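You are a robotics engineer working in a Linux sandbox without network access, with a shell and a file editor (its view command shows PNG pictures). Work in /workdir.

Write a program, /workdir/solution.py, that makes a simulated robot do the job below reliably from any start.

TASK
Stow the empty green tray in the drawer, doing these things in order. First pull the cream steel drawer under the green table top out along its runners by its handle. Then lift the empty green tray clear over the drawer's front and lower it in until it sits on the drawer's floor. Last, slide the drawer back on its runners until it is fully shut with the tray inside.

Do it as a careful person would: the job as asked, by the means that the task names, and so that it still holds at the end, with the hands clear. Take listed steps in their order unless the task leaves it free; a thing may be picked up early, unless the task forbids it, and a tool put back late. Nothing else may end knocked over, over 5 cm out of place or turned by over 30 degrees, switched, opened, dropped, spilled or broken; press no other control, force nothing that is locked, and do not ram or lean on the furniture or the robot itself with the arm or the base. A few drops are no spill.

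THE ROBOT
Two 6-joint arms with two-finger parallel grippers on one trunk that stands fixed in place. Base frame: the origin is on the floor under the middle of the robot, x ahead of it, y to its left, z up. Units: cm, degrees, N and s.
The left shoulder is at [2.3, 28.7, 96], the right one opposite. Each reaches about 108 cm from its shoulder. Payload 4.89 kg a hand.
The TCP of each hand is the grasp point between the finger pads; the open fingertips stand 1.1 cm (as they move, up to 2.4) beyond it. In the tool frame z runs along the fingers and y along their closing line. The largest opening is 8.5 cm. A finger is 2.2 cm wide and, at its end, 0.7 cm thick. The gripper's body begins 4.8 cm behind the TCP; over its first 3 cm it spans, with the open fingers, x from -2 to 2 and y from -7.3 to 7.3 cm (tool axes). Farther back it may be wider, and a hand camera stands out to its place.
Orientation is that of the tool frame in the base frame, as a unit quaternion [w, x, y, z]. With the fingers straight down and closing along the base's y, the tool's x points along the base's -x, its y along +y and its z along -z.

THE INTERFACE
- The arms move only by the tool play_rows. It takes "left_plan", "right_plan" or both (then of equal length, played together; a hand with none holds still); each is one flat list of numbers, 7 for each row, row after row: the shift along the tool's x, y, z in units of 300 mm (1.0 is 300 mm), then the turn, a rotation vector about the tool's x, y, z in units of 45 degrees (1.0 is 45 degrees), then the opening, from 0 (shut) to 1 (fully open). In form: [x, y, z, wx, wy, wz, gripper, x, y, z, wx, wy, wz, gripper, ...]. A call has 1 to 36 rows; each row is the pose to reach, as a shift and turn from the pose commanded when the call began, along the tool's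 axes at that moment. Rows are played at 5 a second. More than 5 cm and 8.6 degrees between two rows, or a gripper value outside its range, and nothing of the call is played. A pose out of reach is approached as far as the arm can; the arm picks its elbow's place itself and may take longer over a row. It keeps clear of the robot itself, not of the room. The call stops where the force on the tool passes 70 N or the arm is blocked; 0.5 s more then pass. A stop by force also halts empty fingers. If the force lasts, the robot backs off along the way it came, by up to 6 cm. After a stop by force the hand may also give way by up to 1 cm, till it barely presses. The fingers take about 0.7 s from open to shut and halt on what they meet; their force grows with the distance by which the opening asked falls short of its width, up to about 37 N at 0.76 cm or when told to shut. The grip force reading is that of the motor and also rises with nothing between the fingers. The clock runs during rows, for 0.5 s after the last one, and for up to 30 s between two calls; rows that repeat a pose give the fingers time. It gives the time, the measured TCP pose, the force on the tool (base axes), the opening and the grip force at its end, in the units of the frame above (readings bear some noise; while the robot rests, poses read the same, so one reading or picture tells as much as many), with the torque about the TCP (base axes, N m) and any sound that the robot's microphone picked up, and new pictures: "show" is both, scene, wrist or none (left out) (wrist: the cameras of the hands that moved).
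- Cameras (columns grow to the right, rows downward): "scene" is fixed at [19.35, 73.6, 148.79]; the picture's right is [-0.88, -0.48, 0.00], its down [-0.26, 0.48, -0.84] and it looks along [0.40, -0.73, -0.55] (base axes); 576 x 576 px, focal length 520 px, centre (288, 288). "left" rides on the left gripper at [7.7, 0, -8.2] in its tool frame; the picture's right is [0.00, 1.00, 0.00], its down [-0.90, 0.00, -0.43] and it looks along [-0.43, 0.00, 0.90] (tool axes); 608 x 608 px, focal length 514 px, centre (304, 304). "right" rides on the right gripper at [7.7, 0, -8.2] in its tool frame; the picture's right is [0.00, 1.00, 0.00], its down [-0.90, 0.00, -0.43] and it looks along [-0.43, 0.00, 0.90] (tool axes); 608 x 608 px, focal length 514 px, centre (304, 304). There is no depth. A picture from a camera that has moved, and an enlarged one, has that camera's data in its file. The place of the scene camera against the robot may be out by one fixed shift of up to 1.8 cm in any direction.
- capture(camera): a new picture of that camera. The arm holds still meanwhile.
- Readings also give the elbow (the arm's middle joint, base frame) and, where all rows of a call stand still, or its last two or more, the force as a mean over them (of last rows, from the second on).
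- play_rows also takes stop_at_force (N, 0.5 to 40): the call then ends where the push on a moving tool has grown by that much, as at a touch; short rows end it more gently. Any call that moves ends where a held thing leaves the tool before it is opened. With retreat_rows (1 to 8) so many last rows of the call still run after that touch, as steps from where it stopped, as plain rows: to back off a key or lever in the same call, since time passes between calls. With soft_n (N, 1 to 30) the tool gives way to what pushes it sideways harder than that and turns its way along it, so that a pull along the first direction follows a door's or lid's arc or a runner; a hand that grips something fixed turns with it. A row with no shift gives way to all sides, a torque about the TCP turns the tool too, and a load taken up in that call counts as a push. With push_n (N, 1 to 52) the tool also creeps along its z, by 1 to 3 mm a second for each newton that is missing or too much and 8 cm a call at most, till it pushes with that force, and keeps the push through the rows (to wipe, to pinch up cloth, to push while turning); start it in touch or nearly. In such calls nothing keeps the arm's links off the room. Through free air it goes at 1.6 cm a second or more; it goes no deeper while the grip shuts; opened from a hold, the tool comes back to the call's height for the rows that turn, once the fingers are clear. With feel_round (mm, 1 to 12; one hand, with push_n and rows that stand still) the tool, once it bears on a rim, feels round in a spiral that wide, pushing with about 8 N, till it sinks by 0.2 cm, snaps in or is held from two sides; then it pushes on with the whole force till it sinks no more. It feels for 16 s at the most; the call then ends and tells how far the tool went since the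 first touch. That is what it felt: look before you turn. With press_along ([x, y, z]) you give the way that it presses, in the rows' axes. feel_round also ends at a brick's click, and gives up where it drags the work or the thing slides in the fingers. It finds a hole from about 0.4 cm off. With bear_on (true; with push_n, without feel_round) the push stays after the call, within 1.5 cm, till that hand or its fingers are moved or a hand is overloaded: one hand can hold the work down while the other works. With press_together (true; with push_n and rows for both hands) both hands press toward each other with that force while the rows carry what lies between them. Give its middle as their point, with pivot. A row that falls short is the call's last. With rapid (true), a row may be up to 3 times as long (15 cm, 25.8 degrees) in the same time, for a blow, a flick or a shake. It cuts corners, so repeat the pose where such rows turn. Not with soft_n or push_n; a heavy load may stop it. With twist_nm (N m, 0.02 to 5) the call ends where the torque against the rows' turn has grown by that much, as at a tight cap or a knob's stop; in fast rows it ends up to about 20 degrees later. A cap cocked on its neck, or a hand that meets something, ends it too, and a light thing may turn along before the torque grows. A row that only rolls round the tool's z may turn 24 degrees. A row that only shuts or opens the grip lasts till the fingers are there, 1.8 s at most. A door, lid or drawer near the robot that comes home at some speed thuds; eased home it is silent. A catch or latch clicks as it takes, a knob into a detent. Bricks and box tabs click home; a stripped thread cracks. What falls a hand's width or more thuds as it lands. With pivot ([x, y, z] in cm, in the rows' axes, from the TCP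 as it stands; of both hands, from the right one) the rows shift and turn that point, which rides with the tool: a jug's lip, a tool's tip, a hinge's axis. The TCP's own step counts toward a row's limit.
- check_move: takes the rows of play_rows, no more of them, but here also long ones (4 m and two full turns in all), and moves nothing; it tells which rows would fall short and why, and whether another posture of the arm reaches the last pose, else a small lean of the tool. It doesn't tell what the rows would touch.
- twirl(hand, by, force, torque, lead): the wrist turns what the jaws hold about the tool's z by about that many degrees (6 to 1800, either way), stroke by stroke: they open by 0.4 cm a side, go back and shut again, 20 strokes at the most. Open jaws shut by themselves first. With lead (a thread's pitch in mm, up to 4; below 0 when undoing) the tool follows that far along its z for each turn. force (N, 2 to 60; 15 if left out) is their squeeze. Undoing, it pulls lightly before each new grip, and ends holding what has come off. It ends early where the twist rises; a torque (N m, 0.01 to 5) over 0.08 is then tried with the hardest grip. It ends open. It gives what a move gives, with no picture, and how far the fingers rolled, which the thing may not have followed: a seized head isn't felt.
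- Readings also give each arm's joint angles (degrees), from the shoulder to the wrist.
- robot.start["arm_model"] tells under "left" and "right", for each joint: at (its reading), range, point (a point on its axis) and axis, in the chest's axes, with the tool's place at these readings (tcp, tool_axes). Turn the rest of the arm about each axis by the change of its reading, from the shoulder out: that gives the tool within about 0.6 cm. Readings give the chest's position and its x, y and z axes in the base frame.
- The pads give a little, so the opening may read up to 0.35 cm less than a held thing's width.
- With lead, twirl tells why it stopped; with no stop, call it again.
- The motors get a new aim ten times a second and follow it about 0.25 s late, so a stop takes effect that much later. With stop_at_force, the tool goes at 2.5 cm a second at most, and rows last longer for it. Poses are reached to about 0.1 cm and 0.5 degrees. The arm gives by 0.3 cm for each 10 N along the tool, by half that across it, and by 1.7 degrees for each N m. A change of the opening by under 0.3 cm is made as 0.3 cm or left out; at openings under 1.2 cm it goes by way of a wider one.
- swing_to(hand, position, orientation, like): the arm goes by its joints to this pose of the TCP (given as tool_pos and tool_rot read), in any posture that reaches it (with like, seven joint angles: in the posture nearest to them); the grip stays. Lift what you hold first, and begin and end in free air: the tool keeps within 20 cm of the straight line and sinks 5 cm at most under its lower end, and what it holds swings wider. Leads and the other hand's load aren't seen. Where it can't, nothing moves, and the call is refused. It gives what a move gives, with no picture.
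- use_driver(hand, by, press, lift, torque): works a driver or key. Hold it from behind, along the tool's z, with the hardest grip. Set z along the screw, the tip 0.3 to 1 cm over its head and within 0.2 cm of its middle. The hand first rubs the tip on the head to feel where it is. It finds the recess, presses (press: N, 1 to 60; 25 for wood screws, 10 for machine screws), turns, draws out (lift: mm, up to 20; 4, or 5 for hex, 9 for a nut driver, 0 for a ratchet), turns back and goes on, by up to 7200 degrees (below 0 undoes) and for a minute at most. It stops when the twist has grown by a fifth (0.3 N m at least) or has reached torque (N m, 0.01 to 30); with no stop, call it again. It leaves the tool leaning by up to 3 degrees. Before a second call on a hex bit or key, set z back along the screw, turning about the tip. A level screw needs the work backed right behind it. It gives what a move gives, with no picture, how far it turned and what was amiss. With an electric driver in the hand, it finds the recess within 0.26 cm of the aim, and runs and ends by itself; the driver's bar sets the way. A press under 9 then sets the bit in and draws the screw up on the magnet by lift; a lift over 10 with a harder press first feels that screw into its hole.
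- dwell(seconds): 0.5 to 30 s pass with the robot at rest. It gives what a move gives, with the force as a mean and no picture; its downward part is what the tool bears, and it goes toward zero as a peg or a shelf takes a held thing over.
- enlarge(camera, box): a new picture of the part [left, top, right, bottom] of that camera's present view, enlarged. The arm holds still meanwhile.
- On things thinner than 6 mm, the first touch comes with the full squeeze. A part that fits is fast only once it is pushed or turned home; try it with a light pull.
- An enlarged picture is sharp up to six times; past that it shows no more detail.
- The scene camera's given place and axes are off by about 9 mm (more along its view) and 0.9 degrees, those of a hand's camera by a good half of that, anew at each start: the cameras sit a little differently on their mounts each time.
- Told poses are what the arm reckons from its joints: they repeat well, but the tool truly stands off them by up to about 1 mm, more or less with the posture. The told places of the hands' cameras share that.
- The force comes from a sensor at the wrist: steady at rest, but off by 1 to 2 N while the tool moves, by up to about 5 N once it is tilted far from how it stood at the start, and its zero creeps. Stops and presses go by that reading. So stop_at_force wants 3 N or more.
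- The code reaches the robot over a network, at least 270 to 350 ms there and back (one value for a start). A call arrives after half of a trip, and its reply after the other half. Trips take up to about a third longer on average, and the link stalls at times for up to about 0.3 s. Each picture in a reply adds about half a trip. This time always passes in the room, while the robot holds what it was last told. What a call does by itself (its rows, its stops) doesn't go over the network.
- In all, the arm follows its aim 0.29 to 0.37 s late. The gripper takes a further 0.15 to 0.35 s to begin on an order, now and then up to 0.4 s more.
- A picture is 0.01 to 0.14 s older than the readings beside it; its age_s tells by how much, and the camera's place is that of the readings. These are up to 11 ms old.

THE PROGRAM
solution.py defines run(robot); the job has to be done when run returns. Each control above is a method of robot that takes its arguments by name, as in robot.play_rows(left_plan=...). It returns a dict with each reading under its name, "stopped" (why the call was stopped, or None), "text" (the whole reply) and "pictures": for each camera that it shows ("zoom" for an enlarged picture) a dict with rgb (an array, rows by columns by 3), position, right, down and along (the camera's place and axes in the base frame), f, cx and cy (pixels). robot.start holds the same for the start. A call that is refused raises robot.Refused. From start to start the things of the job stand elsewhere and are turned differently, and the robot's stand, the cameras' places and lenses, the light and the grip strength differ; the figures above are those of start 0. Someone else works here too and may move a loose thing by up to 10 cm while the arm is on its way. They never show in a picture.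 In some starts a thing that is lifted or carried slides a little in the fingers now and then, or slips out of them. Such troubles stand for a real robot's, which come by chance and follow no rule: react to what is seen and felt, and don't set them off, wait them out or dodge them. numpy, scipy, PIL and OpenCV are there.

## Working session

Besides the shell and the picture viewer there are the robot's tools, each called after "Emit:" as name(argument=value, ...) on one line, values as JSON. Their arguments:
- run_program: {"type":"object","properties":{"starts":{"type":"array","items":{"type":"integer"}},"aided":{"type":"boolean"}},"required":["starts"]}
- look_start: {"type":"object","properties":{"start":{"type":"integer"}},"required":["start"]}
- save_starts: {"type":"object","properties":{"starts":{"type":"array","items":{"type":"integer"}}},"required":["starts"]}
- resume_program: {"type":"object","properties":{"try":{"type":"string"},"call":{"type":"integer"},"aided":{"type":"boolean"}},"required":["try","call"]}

Start 0 reads:
time: 0.0
left_tool_pos: [54.08, 14.89, 111.57]
left_tool_rot: [0.0, -0.001, 1.0, 0.0]
left_ft_force: [0.0, 0.0, 0.0]
left_ft_torque: [0.0, 0.0, 0.0]
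left_grip_width: 8.52
left_gripper_force: 0.1
left_joint angles: [15.4, 6.0, 0.0, 87.6, 93.6, 90.0, 15.4]
left_elbow: [10.1, 40.09, 138.3]
right_tool_pos: [68.87, -37.27, 102.33]
right_tool_rot: [0.001, -0.002, 1.0, -0.001]
right_ft_force: [0.0, 0.0, 0.0]
right_ft_torque: [0.0, 0.0, 0.0]
right_grip_width: 8.52
right_gripper_force: 0.1
right_joint angles: [-7.9, 18.7, 0.0, 85.7, 104.5, 90.1, -8.1]
right_elbow: [19.61, -43.19, 136.3]
chest position: [-0.02, 0.01, 95.99]
chest axes: [[1.0, 0.0004, 0.0], [-0.0004, 1.0, 0.0], [0.0, 0.0, 1.0]]
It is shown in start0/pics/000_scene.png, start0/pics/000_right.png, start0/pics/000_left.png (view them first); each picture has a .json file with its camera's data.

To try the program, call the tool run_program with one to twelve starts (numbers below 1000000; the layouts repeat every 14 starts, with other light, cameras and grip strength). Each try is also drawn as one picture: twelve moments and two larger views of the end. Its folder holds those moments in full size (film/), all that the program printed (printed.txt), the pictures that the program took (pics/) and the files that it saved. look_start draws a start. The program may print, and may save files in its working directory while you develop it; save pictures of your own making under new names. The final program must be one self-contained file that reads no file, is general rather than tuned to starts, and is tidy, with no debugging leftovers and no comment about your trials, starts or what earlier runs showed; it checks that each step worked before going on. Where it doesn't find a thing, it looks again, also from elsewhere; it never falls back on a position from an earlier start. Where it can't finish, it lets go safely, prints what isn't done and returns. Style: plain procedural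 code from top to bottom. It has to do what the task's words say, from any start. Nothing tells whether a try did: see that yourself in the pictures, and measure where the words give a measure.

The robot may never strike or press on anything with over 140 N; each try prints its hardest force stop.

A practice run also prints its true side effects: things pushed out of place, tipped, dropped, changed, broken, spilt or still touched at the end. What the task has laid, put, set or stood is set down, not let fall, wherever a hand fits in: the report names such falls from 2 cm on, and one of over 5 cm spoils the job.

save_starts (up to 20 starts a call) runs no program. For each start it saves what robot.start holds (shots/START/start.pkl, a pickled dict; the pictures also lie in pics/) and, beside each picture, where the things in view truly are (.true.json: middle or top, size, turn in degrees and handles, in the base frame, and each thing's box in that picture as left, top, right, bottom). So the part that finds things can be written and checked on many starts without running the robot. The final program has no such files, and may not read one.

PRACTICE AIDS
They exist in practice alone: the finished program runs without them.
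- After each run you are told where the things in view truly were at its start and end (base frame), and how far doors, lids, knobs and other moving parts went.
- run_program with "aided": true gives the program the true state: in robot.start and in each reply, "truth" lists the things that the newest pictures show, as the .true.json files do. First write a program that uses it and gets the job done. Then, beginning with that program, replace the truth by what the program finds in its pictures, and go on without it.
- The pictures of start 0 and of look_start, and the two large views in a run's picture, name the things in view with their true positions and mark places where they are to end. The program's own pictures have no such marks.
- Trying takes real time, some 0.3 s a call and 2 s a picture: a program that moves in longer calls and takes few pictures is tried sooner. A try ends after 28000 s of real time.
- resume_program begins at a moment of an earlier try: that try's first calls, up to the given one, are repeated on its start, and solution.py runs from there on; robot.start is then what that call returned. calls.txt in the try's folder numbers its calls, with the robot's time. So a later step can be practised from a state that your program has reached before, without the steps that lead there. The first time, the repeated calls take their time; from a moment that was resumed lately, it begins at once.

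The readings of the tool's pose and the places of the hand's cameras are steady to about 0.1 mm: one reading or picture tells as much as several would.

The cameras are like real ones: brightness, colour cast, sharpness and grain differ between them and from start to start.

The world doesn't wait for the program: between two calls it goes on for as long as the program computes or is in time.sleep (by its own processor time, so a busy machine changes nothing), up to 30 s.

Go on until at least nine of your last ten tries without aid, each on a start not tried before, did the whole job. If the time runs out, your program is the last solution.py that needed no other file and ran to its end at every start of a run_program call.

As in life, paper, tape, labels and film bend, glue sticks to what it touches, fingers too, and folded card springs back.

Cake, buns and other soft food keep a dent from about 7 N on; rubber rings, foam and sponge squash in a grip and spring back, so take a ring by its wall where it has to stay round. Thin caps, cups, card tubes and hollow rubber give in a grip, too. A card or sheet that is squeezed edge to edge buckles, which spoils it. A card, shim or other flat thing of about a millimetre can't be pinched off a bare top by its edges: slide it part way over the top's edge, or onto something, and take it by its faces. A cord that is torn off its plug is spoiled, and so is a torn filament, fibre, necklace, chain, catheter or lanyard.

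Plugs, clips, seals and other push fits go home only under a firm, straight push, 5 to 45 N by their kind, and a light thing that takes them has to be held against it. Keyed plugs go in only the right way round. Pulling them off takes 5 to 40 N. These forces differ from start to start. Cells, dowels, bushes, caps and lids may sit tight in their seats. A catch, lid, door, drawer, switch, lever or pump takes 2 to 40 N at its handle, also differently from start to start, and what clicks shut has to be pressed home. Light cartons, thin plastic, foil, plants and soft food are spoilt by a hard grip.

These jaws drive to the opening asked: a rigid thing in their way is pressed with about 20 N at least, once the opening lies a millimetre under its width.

```bash
cd /workdir; ls -laR . | head -50; cat start0/pics/*.json; nproc; free -g; python3 --version
```

```text
.:
total 16
drwxr-xr-x  4 agent agent 4096 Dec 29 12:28 .
drwxr-xr-x 22 root  root  4096 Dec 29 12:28 ..
drwxr-xr-x  2 agent agent 4096 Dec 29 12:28 pics
drwxr-xr-x  3 agent agent 4096 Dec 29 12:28 start0

./pics:
total 8
drwxr-xr-x 2 agent agent 4096 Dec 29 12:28 .
drwxr-xr-x 4 agent agent 4096 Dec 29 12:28 ..

./start0:
total 12
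drwxr-xr-x 3 agent agent 4096 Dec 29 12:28 .
drwxr-xr-x 4 agent agent 4096 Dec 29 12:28 ..
drwxr-xr-x 2 agent agent 4096 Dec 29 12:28 pics

./start0/pics:
total 1236
drwxr-xr-x 2 agent agent   4096 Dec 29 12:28 .
drwxr-xr-x 3 agent agent   4096 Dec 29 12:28 ..
-rw-r--r-- 1 agent agent    193 Jan  1  1970 000_left.json
-rw-r--r-- 1 agent agent 394518 Jan  1  1970 000_left.png
-rw-r--r-- 1 agent agent    196 Jan  1  1970 000_right.json
-rw-r--r-- 1 agent agent 343182 Jan  1  1970 000_right.png
-rw-r--r-- 1 agent agent    195 Jan  1  1970 000_scene.json
-rw-r--r-- 1 agent agent 502966 Jan  1  1970 000_scene.png
{"position": [46.37, 14.9, 119.69], "right": [-0.0023, 1.0, -0.0004], "down": [0.9022, 0.0023, 0.4313], "along": [0.4313, 0.0006, -0.9022], "f": 513.6, "cx": 304.0, "cy": 304.0, "age_s": 0.082}{"position": [61.18, -37.35, 110.47], "right": [-0.0041, 1.0, -0.0038], "down": [0.9015, 0.0053, 0.4327], "along": [0.4327, -0.0016, -0.9015], "f": 513.6, "cx": 304.0, "cy": 304.0, "age_s": 0.102}{"position": [19.35, 73.6, 148.79], "right": [-0.876, -0.4824, 0.0], "down": [-0.2646, 0.4805, -0.8362], "along": [0.4033, -0.7324, -0.5485], "f": 520.4, "cx": 288.0, "cy": 288.0, "age_s": 0.087}2
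               total        used        free      shared  buff/cache   available
Mem:               3           0           3           0           0           3
Swap:              0           0           0
Python 3.13.15
```

View /workdir/start0/pics/000_scene.png

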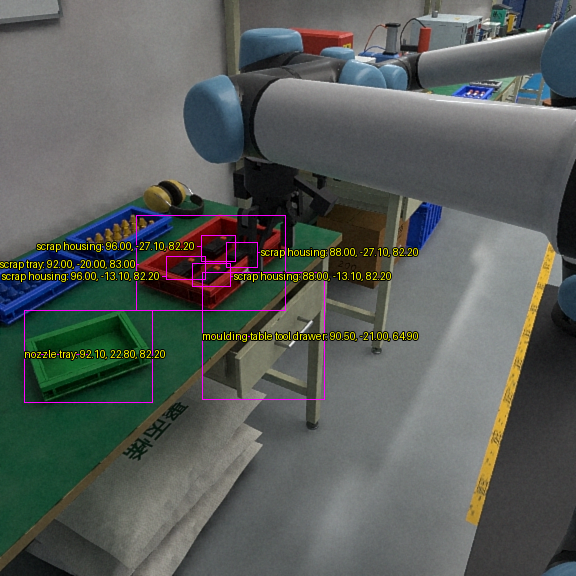

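View /workdir/start0/pics/000_right.png

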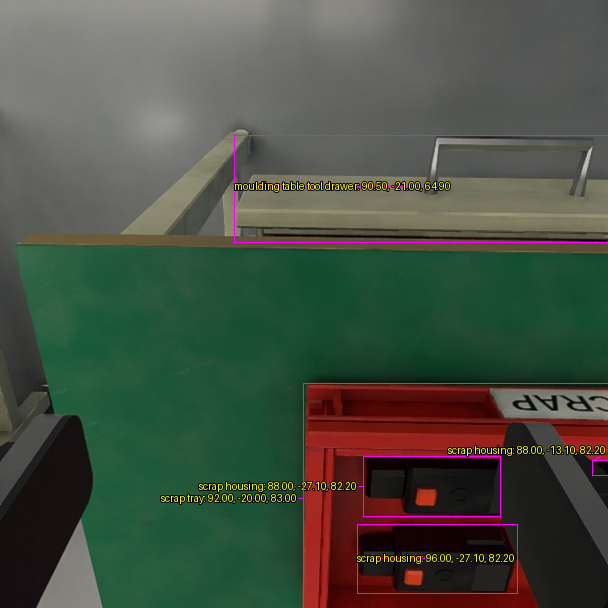

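View /workdir/start0/pics/000_left.png

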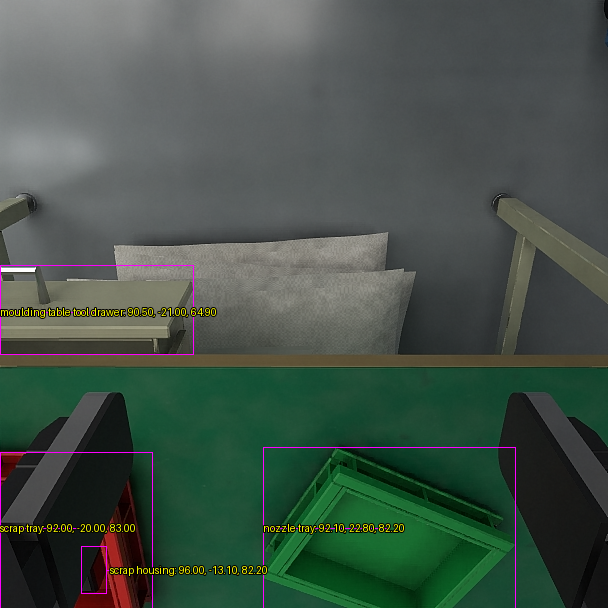

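Emit:
save_starts(starts=[0,1,2,3,4,5,6,7,8,9,10,11,12,13])

```text
shots/0: start.pkl, pics/000_scene.true.json, pics/000_right.true.json, pics/000_left.true.json
shots/1: start.pkl, pics/000_scene.true.json, pics/000_right.true.json, pics/000_left.true.json
shots/2: start.pkl, pics/000_scene.true.json, pics/000_right.true.json, pics/000_left.true.json
shots/3: start.pkl, pics/000_scene.true.json, pics/000_right.true.json, pics/000_left.true.json
shots/4: start.pkl, pics/000_scene.true.json, pics/000_right.true.json, pics/000_left.true.json
shots/5: start.pkl, pics/000_scene.true.json, pics/000_right.true.json, pics/000_left.true.json
shots/6: start.pkl, pics/000_scene.true.json, pics/000_right.true.json, pics/000_left.true.json
shots/7: start.pkl, pics/000_scene.true.json, pics/000_right.true.json, pics/000_left.true.json
shots/8: start.pkl, pics/000_scene.true.json, pics/000_right.true.json, pics/000_left.true.json
shots/9: start.pkl, pics/000_scene.true.json, pics/000_right.true.json, pics/000_left.true.json
shots/10: start.pkl, pics/000_scene.true.json, pics/000_right.true.json, pics/000_left.true.json
shots/11: start.pkl, pics/000_scene.true.json, pics/000_right.true.json, pics/000_left.true.json
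shots/12: start.pkl, pics/000_scene.true.json, pics/000_right.true.json, pics/000_left.true.json
shots/13: start.pkl, pics/000_scene.true.json, pics/000_right.true.json, pics/000_left.true.json
```

```bash
cd /workdir; ls shots/0 shots/0/pics; cat shots/0/pics/000_scene.true.json; echo; cat shots/0/pics/000_right.true.json; echo; python3 -c "
import pickle
s=pickle.load(open('shots/0/start.pkl','rb'))
for k,v in s.items():
    if k=='pictures':
        for c,p in v.items(): print(c,{a:(b if a!='rgb' else b.shape) for a,b in p.items()})
    else: print(k,v)
"
```

```text
shots/0:
pics
start.pkl

shots/0/pics:
000_left.json
000_left.png
000_left.true.json
000_right.json
000_right.png
000_right.true.json
000_scene.json
000_scene.png
000_scene.true.json
{"time_s": 0.0, "things": [{"name": "moulding table tool drawer", "centre": [90.5, -21.0, 64.9], "handles": [[67.5, -21.0, 67.0]], "moves": "slides", "axis": [-1.0, 0.0, 0.0], "now": 0.0, "shut_open": [0.0, 36.0], "box": [202, 272, 324, 399]}, {"name": "nozzle tray", "centre": [92.1, 22.8, 82.2], "size": [20.0, 16.0, 4.5], "yaw": 62.0, "tilt": 0, "foot_top_z": [80.0, 84.5], "box": [24, 310, 152, 402]}, {"name": "scrap housing", "centre": [88.0, -27.1, 82.2], "size": [11.4, 4.4, 3.1], "yaw": -90.0, "tilt": 0, "foot_top_z": [80.7, 83.8], "box": [226, 242, 257, 267]}, {"name": "scrap tray", "centre": [92.0, -20.0, 83.0], "size": [34.0, 22.0, 6.0], "yaw": -90.0, "tilt": 0, "foot_top_z": [80.0, 86.0], "box": [136, 215, 285, 310]}, {"name": "scrap housing", "centre": [96.0, -27.1, 82.2], "size": [11.4, 4.4, 3.1], "yaw": -90.0, "tilt": 0, "foot_top_z": [80.7, 83.8], "box": [201, 235, 235, 261]}, {"name": "scrap housing", "centre": [88.0, -13.1, 82.2], "size": [11.4, 4.4, 3.1], "yaw": -90.0, "tilt": 0, "foot_top_z": [80.7, 83.8], "box":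 [192, 263, 230, 286]}, {"name": "scrap housing", "centre": [96.0, -13.1, 82.2], "size": [11.4, 4.4, 3.1], "yaw": -90.0, "tilt": 0, "foot_top_z": [80.7, 83.8], "box": [166, 256, 205, 279]}]}
{"time_s": 0.0, "things": [{"name": "moulding table tool drawer", "centre": [90.5, -21.0, 64.9], "handles": [[67.5, -21.0, 67.0]], "moves": "slides", "axis": [-1.0, 0.0, 0.0], "now": 0.0, "shut_open": [0.0, 36.0], "box": [234, 135, 608, 242]}, {"name": "nozzle tray", "centre": [92.1, 22.8, 82.2], "size": [20.0, 16.0, 4.5], "yaw": 62.0, "tilt": 0, "foot_top_z": [80.0, 84.5]}, {"name": "scrap housing", "centre": [88.0, -27.1, 82.2], "size": [11.4, 4.4, 3.1], "yaw": -90.0, "tilt": 0, "foot_top_z": [80.7, 83.8], "box": [363, 456, 500, 516]}, {"name": "scrap tray", "centre": [92.0, -20.0, 83.0], "size": [34.0, 22.0, 6.0], "yaw": -90.0, "tilt": 0, "foot_top_z": [80.0, 86.0], "box": [303, 383, 608, 608]}, {"name": "scrap housing", "centre": [96.0, -27.1, 82.2], "size": [11.4, 4.4, 3.1], "yaw": -90.0, "tilt": 0, "foot_top_z": [80.7, 83.8], "box": [357, 524, 517, 593]}, {"name": "scrap housing", "centre": [88.0, -13.1, 82.2], "size": [11.4, 4.4, 3.1], "yaw": -90.0, "tilt": 0, "foot_top_z": [80.7, 83.8], "box": [592, 460, 608, 475]}, {"name": "scrap housing", "centre": [96.0, -13.1, 82.2], "size": [11.4, 4.4, 3.1], "yaw": -90.0, "tilt": 0, "foot_top_z": [80.7, 83.8]}]}
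stopped None
text time: 0.0
left_tool_pos: [54.08, 14.89, 111.57]
left_tool_rot: [0.0, -0.001, 1.0, 0.0]
left_ft_force: [0.0, 0.0, 0.0]
left_ft_torque: [0.0, 0.0, 0.0]
left_grip_width: 8.52
left_gripper_force: 0.1
left_joint angles: [15.4, 6.0, 0.0, 87.6, 93.6, 90.0, 15.4]
left_elbow: [10.1, 40.09, 138.3]
right_tool_pos: [68.87, -37.27, 102.33]
right_tool_rot: [0.001, -0.002, 1.0, -0.001]
right_ft_force: [0.0, 0.0, 0.0]
right_ft_torque: [0.0, 0.0, 0.0]
right_grip_width: 8.52
right_gripper_force: 0.1
right_joint angles: [-7.9, 18.7, 0.0, 85.7, 104.5, 90.1, -8.1]
right_elbow: [19.61, -43.19, 136.3]
chest position: [-0.02, 0.01, 95.99]
chest axes: [[1.0, 0.0004, 0.0], [-0.0004, 1.0, 0.0], [0.0, 0.0, 1.0]]
time 0.0
left_tool_pos [54.08, 14.89, 111.57]
left_tool_rot [0.0, -0.001, 1.0, 0.0]
left_ft_force [0.0, 0.0, 0.0]
left_ft_torque [0.0, 0.0, 0.0]
left_grip_width 8.52
left_gripper_force 0.1
left_joint angles [15.4, 6.0, 0.0, 87.6, 93.6, 90.0, 15.4]
left_elbow [10.1, 40.09, 138.3]
right_tool_pos [68.87, -37.27, 102.33]
right_tool_rot [0.001, -0.002, 1.0, -0.001]
right_ft_force [0.0, 0.0, 0.0]
right_ft_torque [0.0, 0.0, 0.0]
right_grip_width 8.52
right_gripper_force 0.1
right_joint angles [-7.9, 18.7, 0.0, 85.7, 104.5, 90.1, -8.1]
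right_elbow [19.61, -43.19, 136.3]
chest position [-0.02, 0.01, 95.99]
chest axes [[1.0, 0.0004, 0.0], [-0.0004, 1.0, 0.0], [0.0, 0.0, 1.0]]
scene {'position': array([ 19.35,  73.6 , 148.79]), 'right': array([-0.876 , -0.4824,  0.    ]), 'down': array([-0.2646,  0.4805, -0.8362]), 'along': array([ 0.4033, -0.7324, -0.5485]), 'f': 520.4, 'cx': 288.0, 'cy': 288.0, 'age_s': 0.087, 'rgb': (576, 576, 3)}
right {'position': array([ 61.18, -37.35, 110.47]), 'right': array([-0.0041,  1.    , -0.0038]), 'down': array([0.9015, 0.0053, 0.4327]), 'along': array([ 0.4327, -0.0016, -0.9015]), 'f': 513.6, 'cx': 304.0, 'cy': 304.0, 'age_s': 0.102, 'rgb': (608, 608, 3)}
left {'position': array([ 46.37,  14.9 , 119.69]), 'right': array([-2.3e-03,  1.0e+00, -4.0e-04]), 'down': array([0.9022, 0.0023, 0.4313]), 'along': array([ 4.313e-01,  6.000e-04, -9.022e-01]), 'f': 513.6, 'cx': 304.0, 'cy': 304.0, 'age_s': 0.082, 'rgb': (608, 608, 3)}
arm_model {'left': {'at': [15.4, 6.01, 0.0, 87.61, 93.58, 90.02, 15.44], 'range': [[-170.0, 170.0], [-95.0, 112.0], [0.0, 0.0], [2.0, 164.0], [-66.0, 273.0], [-170.0, 170.0], [-175.0, 175.0]], 'point': [[6.0, 42.0, 0.0], [2.34, 28.7, 0.0], [2.34, 28.7, 0.0], [10.1, 40.14, 42.27], [47.82, 29.76, 39.79], [44.45, 17.51, 39.79], [54.09, 14.86, 29.79]], 'axis': [[0.0, 0.0, -1.0], [0.2655, 0.9641, 0.0], [0.0, 0.0, 0.0], [0.2655, 0.9641, 0.0], [-0.2655, -0.9641, 0.0], [0.9641, -0.2655, -0.0006], [0.0005, -0.0006, 1.0]], 'slides': [False, False, False, False, False, False, False], 'tcp': [54.08, 14.87, 15.58], 'tool_axes': [[-1.0, -0.0008, 0.0005], [-0.0008, 1.0, 0.0006], [-0.0005, 0.0006, -1.0]]}, 'right': {'at': [-7.94, 18.68, 0.0, 85.71, 104.49, 90.13, -8.07], 'range': [[-170.0, 170.0], [-95.0, 112.0], [0.0, 0.0], [2.0, 164.0], [-66.0, 273.0], [-170.0, 170.0], [-175.0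, 175.0]], 'point': [[6.0, -42.0, 0.0], [7.91, -28.33, 0.0], [7.91, -28.33, 0.0], [19.58, -43.19, 40.26], [57.19, -48.43, 30.52], [58.94, -35.85, 30.52], [68.86, -37.26, 20.53]], 'axis': [[0.0, 0.0, 1.0], [0.1381, 0.9904, 0.0], [0.0, 0.0, 0.0], [0.1381, 0.9904, 0.0], [-0.1381, -0.9904, 0.0], [-0.9904, 0.1381, -0.0017], [0.0014, -0.0025, -1.0]], 'slides': [False, False, False, False, False, False, False], 'tcp': [68.88, -37.29, 6.33], 'tool_axes': [[-1.0, -0.0024, -0.0014], [-0.0024, 1.0, -0.0025], [0.0014, -0.0025, -1.0]]}}
```

```bash
cd /workdir; cat > /tmp/summ.py <<'E'
import pickle,json,sys
import numpy as np
from PIL import Image
ids=[int(a) for a in sys.argv[1:]]
for i in ids:
    s=pickle.load(open(f'shots/{i}/start.pkl','rb'))
    t=json.load(open(f'shots/{i}/pics/000_scene.true.json'))['things']
    print(i,'L',s['left_tool_pos'],s['left_tool_rot'],'R',s['right_tool_pos'],s['right_tool_rot'],'chest',s['chest position'],np.round(s['chest axes'][0],3),'cam',s['pictures']['scene']['position'],s['pictures']['scene']['along'],s['pictures']['scene']['f'],s['pictures']['left']['f'])
    for x in t:
        if 'housing' in x['name']: continue
        print('    ',{k:v for k,v in x.items() if k not in('box','moves','tilt')})
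E
python3 /tmp/summ.py 0 1 2 3 4 5 6 7 8 9 10 11 12 13
python3 - <<'E'
from PIL import Image
import pickle
for name,cams in (('scene',['scene']),('left',['left']),('right',['right'])):
    W=400
    im=Image.new('RGB',(W*5,W*3))
    for i in range(14):
        s=pickle.load(open(f'/workdir/shots/{i}/start.pkl','rb'))
        im.paste(Image.fromarray(s['pictures'][name]['rgb']).resize((W,W),Image.LANCZOS),((i%5)*W,(i//5)*W))
    im.save(f'/tmp/m_{name}.png')
E
```

```text
0 L [54.08, 14.89, 111.57] [0.0, -0.001, 1.0, 0.0] R [68.87, -37.27, 102.33] [0.001, -0.002, 1.0, -0.001] chest [-0.02, 0.01, 95.99] [1. 0. 0.] cam [ 19.35  73.6  148.79] [ 0.4033 -0.7324 -0.5485] 520.4 513.6
     {'name': 'moulding table tool drawer', 'centre': [90.5, -21.0, 64.9], 'handles': [[67.5, -21.0, 67.0]], 'axis': [-1.0, 0.0, 0.0], 'now': 0.0, 'shut_open': [0.0, 36.0]}
     {'name': 'nozzle tray', 'centre': [92.1, 22.8, 82.2], 'size': [20.0, 16.0, 4.5], 'yaw': 62.0, 'foot_top_z': [80.0, 84.5]}
     {'name': 'scrap tray', 'centre': [92.0, -20.0, 83.0], 'size': [34.0, 22.0, 6.0], 'yaw': -90.0, 'foot_top_z': [80.0, 86.0]}
1 L [55.53, 7.7, 111.39] [0.0, 0.0, 1.0, 0.0] R [63.97, -39.96, 110.82] [0.0, 0.0, 1.0, 0.0] chest [0.01, 0.01, 96.0] [1. 0. 0.] cam [ 48.69  84.17 146.51] [ 0.1162 -0.8124 -0.5714] 590.6 513.6
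     {'name': 'moulding table tool drawer', 'centre': [90.5, -21.0, 64.9], 'handles': [[67.5, -21.0, 67.0]], 'axis': [-1.0, 0.0, 0.0], 'now': 0.0, 'shut_open': [0.0, 36.0]}
     {'name': 'nozzle tray', 'centre': [87.4, 22.8, 82.2], 'size': [20.0, 16.0, 4.5], 'yaw': -80.0, 'foot_top_z': [80.0, 84.5]}
     {'name': 'scrap tray', 'centre': [92.0, -20.0, 83.0], 'size': [34.0, 22.0, 6.0], 'yaw': -90.0, 'foot_top_z': [80.0, 86.0]}
2 L [59.09, 13.86, 108.66] [-0.001, -0.001, 1.0, 0.0] R [60.27, -44.82, 110.54] [0.001, -0.002, 1.0, -0.002] chest [-0.0, -0.0, 95.98] [1. 0. 0.] cam [  8.7   93.81 163.02] [ 0.4639 -0.7325 -0.4983] 689.5 513.6
     {'name': 'moulding table tool drawer', 'centre': [100.5, -21.0, 64.9], 'handles': [[77.5, -21.0, 67.0]], 'axis': [-1.0, 0.0, 0.0], 'now': 0.0, 'shut_open': [0.0, 36.0]}
     {'name': 'nozzle tray', 'centre': [102.9, 22.2, 82.2], 'size': [20.0, 16.0, 4.5], 'yaw': -118.0, 'foot_top_z': [80.0, 84.5]}
3 L [54.93, 11.44, 104.75] [0.001, 0.0, 1.0, 0.0] R [56.39, -44.65, 105.86] [0.0, 0.0, 1.0, 0.0] chest [0.01, 0.01, 96.01] [1. 0. 0.] cam [ 48.47 -75.77 165.53] [ 0.3028  0.6356 -0.7101] 680.6 513.6
     {'name': 'moulding table tool drawer', 'centre': [100.5, -26.0, 64.9], 'handles': [[77.5, -26.0, 67.0]], 'axis': [-1.0, 0.0, 0.0], 'now': 0.0, 'shut_open': [0.0, 36.0]}
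     {'name': 'nozzle tray', 'centre': [103.5, 14.4, 82.2], 'size': [20.0, 16.0, 4.5], 'yaw': 38.0, 'foot_top_z': [80.0, 84.5]}
4 L [54.79, 11.86, 111.13] [0.0, -0.001, 1.0, 0.0] R [50.47, -32.48, 112.08] [0.0, 0.0, 1.0, 0.0] chest [-0.0, 0.02, 96.0] [1. 0. 0.] cam [ 45.65 -97.71 139.68] [ 0.1333  0.8676 -0.4791] 616.2 513.6
     {'name': 'moulding table tool drawer', 'centre': [95.5, -26.0, 64.9], 'handles': [[72.5, -26.0, 67.0]], 'axis': [-1.0, 0.0, 0.0], 'now': 0.0, 'shut_open': [0.0, 36.0]}
     {'name': 'nozzle tray', 'centre': [96.2, 15.0, 82.2], 'size': [20.0, 16.0, 4.5], 'yaw': -121.0, 'foot_top_z': [80.0, 84.5]}
5 L [54.34, 13.83, 111.74] [0.0, -0.001, 1.0, -0.001] R [51.16, -22.91, 112.54] [0.0, 0.0, 1.0, 0.0] chest [-0.02, -0.02, 96.0] [1. 0. 0.] cam [ 37.91  73.2  159.42] [ 0.2662 -0.6621 -0.7005] 526.0 513.6
     {'name': 'moulding table tool drawer', 'centre': [95.5, -16.0, 64.9], 'handles': [[72.5, -16.0, 67.0]], 'axis': [-1.0, 0.0, 0.0], 'now': 0.0, 'shut_open': [0.0, 36.0]}
     {'name': 'nozzle tray', 'centre': [96.1, 25.0, 82.2], 'size': [20.0, 16.0, 4.5], 'yaw': 144.0, 'foot_top_z': [80.0, 84.5]}
6 L [64.39, 17.82, 103.88] [0.0, -0.001, 1.0, 0.0] R [50.32, -37.97, 106.94] [0.001, -0.001, 1.0, -0.001] chest [0.01, 0.01, 95.99] [1. 0. 0.] cam [ 11.23 -84.31 185.05] [ 0.3996  0.6177 -0.6773] 791.3 513.6
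     {'name': 'moulding table tool drawer', 'centre': [100.5, -21.0, 64.9], 'handles': [[77.5, -21.0, 67.0]], 'axis': [-1.0, 0.0, 0.0], 'now': 0.0, 'shut_open': [0.0, 36.0]}
     {'name': 'nozzle tray', 'centre': [97.9, 17.8, 82.2], 'size': [20.0, 16.0, 4.5], 'yaw': 11.0, 'foot_top_z': [80.0, 84.5]}
7 L [64.94, 19.84, 103.97] [0.0, -0.001, 1.0, 0.0] R [61.63, -34.74, 110.14] [0.0, -0.002, 1.0, -0.001] chest [0.01, 0.02, 96.0] [1. 0. 0.] cam [  6.68  90.12 167.74] [ 0.498  -0.6828 -0.5346] 791.3 513.6
     {'name': 'moulding table tool drawer', 'centre': [95.5, -21.0, 64.9], 'handles': [[72.5, -21.0, 67.0]], 'axis': [-1.0, 0.0, 0.0], 'now': 0.0, 'shut_open': [0.0, 36.0]}
     {'name': 'nozzle tray', 'centre': [94.2, 15.9, 82.2], 'size': [20.0, 16.0, 4.5], 'yaw': -155.0, 'foot_top_z': [80.0, 84.5]}
8 L [55.44, 8.28, 111.29] [0.0, 0.0, 1.0, 0.0] R [57.98, -40.54, 104.39] [-0.001, 0.001, 1.0, 0.0] chest [0.0, 0.02, 95.99] [1. 0. 0.] cam [ 60.34  67.5  163.66] [ 0.1741 -0.6618 -0.7292] 756.0 513.6
     {'name': 'moulding table tool drawer', 'centre': [95.5, -26.0, 64.9], 'handles': [[72.5, -26.0, 67.0]], 'axis': [-1.0, 0.0, 0.0], 'now': 0.0, 'shut_open': [0.0, 36.0]}
     {'name': 'nozzle tray', 'centre': [98.1, 17.8, 82.2], 'size': [20.0, 16.0, 4.5], 'yaw': 45.0, 'foot_top_z': [80.0, 84.5]}
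9 L [54.88, 11.32, 105.52] [0.0, 0.0, 1.0, 0.0] R [58.93, -40.64, 110.78] [0.0, 0.0, 1.0, 0.0] chest [-0.01, 0.01, 95.99] [1. 0. 0.] cam [ 60.49  81.43 143.87] [ 0.1071 -0.8276 -0.551 ] 572.3 513.6
     {'name': 'moulding table tool drawer', 'centre': [100.5, -21.0, 64.9], 'handles': [[77.5, -21.0, 67.0]], 'axis': [-1.0, 0.0, 0.0], 'now': 0.0, 'shut_open': [0.0, 36.0]}
     {'name': 'nozzle tray', 'centre': [100.3, 16.6, 82.2], 'size': [20.0, 16.0, 4.5], 'yaw': -37.0, 'foot_top_z': [80.0, 84.5]}
10 L [55.49, 7.64, 107.9] [0.0, 0.0, 1.0, 0.0] R [60.66, -39.37, 105.74] [0.0, 0.0, 1.0, 0.0] chest [-0.01, 0.01, 95.99] [1. 0. 0.] cam [ 41.83 -88.76 148.73] [ 0.1993  0.8027 -0.5621] 684.7 513.6
     {'name': 'moulding table tool drawer', 'centre': [100.5, -26.0, 64.9], 'handles': [[77.5, -26.0, 67.0]], 'axis': [-1.0, 0.0, 0.0], 'now': 0.0, 'shut_open': [0.0, 36.0]}
     {'name': 'nozzle tray', 'centre': [97.6, 16.8, 82.2], 'size': [20.0, 16.0, 4.5], 'yaw': -115.0, 'foot_top_z': [80.0, 84.5]}
11 L [47.23, 4.65, 113.08] [0.0, -0.001, 1.0, 0.0] R [49.71, -45.6, 111.1] [0.001, -0.001, 1.0, 0.0] chest [0.0, 0.01, 96.0] [1. 0. 0.] cam [ 62.19 -78.1  167.55] [-0.0521  0.6792 -0.7321] 598.9 513.6
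     {'name': 'moulding table tool drawer', 'centre': [90.5, -26.0, 64.9], 'handles': [[67.5, -26.0, 67.0]], 'axis': [-1.0, 0.0, 0.0], 'now': 0.0, 'shut_open': [0.0, 36.0]}
     {'name': 'nozzle tray', 'centre': [87.9, 11.7, 82.2], 'size': [20.0, 16.0, 4.5], 'yaw': 52.0, 'foot_top_z': [80.0, 84.5]}
12 L [53.25, 17.65, 108.53] [0.0, -0.001, 1.0, 0.0] R [60.94, -42.38, 109.03] [-0.001, 0.0, 1.0, 0.0] chest [0.01, -0.01, 96.01] [1. 0. 0.] cam [ 19.54 -51.14 168.48] [ 0.4502  0.5028 -0.7379] 642.9 513.6
     {'name': 'moulding table tool drawer', 'centre': [95.5, -21.0, 64.9], 'handles': [[72.5, -21.0, 67.0]], 'axis': [-1.0, 0.0, 0.0], 'now': 0.0, 'shut_open': [0.0, 36.0]}
     {'name': 'nozzle tray', 'centre': [98.3, 19.4, 82.2], 'size': [20.0, 16.0, 4.5], 'yaw': -116.0, 'foot_top_z': [80.0, 84.5]}
13 L [46.76, 7.42, 113.04] [-0.001, 0.002, 1.0, 0.0] R [49.15, -34.74, 113.09] [0.0, 0.0, 1.0, 0.0] chest [0.02, 0.01, 96.0] [1. 0. 0.] cam [ 66.79 -98.23 143.98] [-0.058   0.8525 -0.5195] 600.0 513.6
     {'name': 'moulding table tool drawer', 'centre': [95.5, -26.0, 64.9], 'handles': [[72.5, -26.0, 67.0]], 'axis': [-1.0, 0.0, 0.0], 'now': 0.0, 'shut_open': [0.0, 36.0]}
     {'name': 'nozzle tray', 'centre': [96.3, 15.3, 82.2], 'size': [20.0, 16.0, 4.5], 'yaw': 82.0, 'foot_top_z': [80.0, 84.5]}
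```

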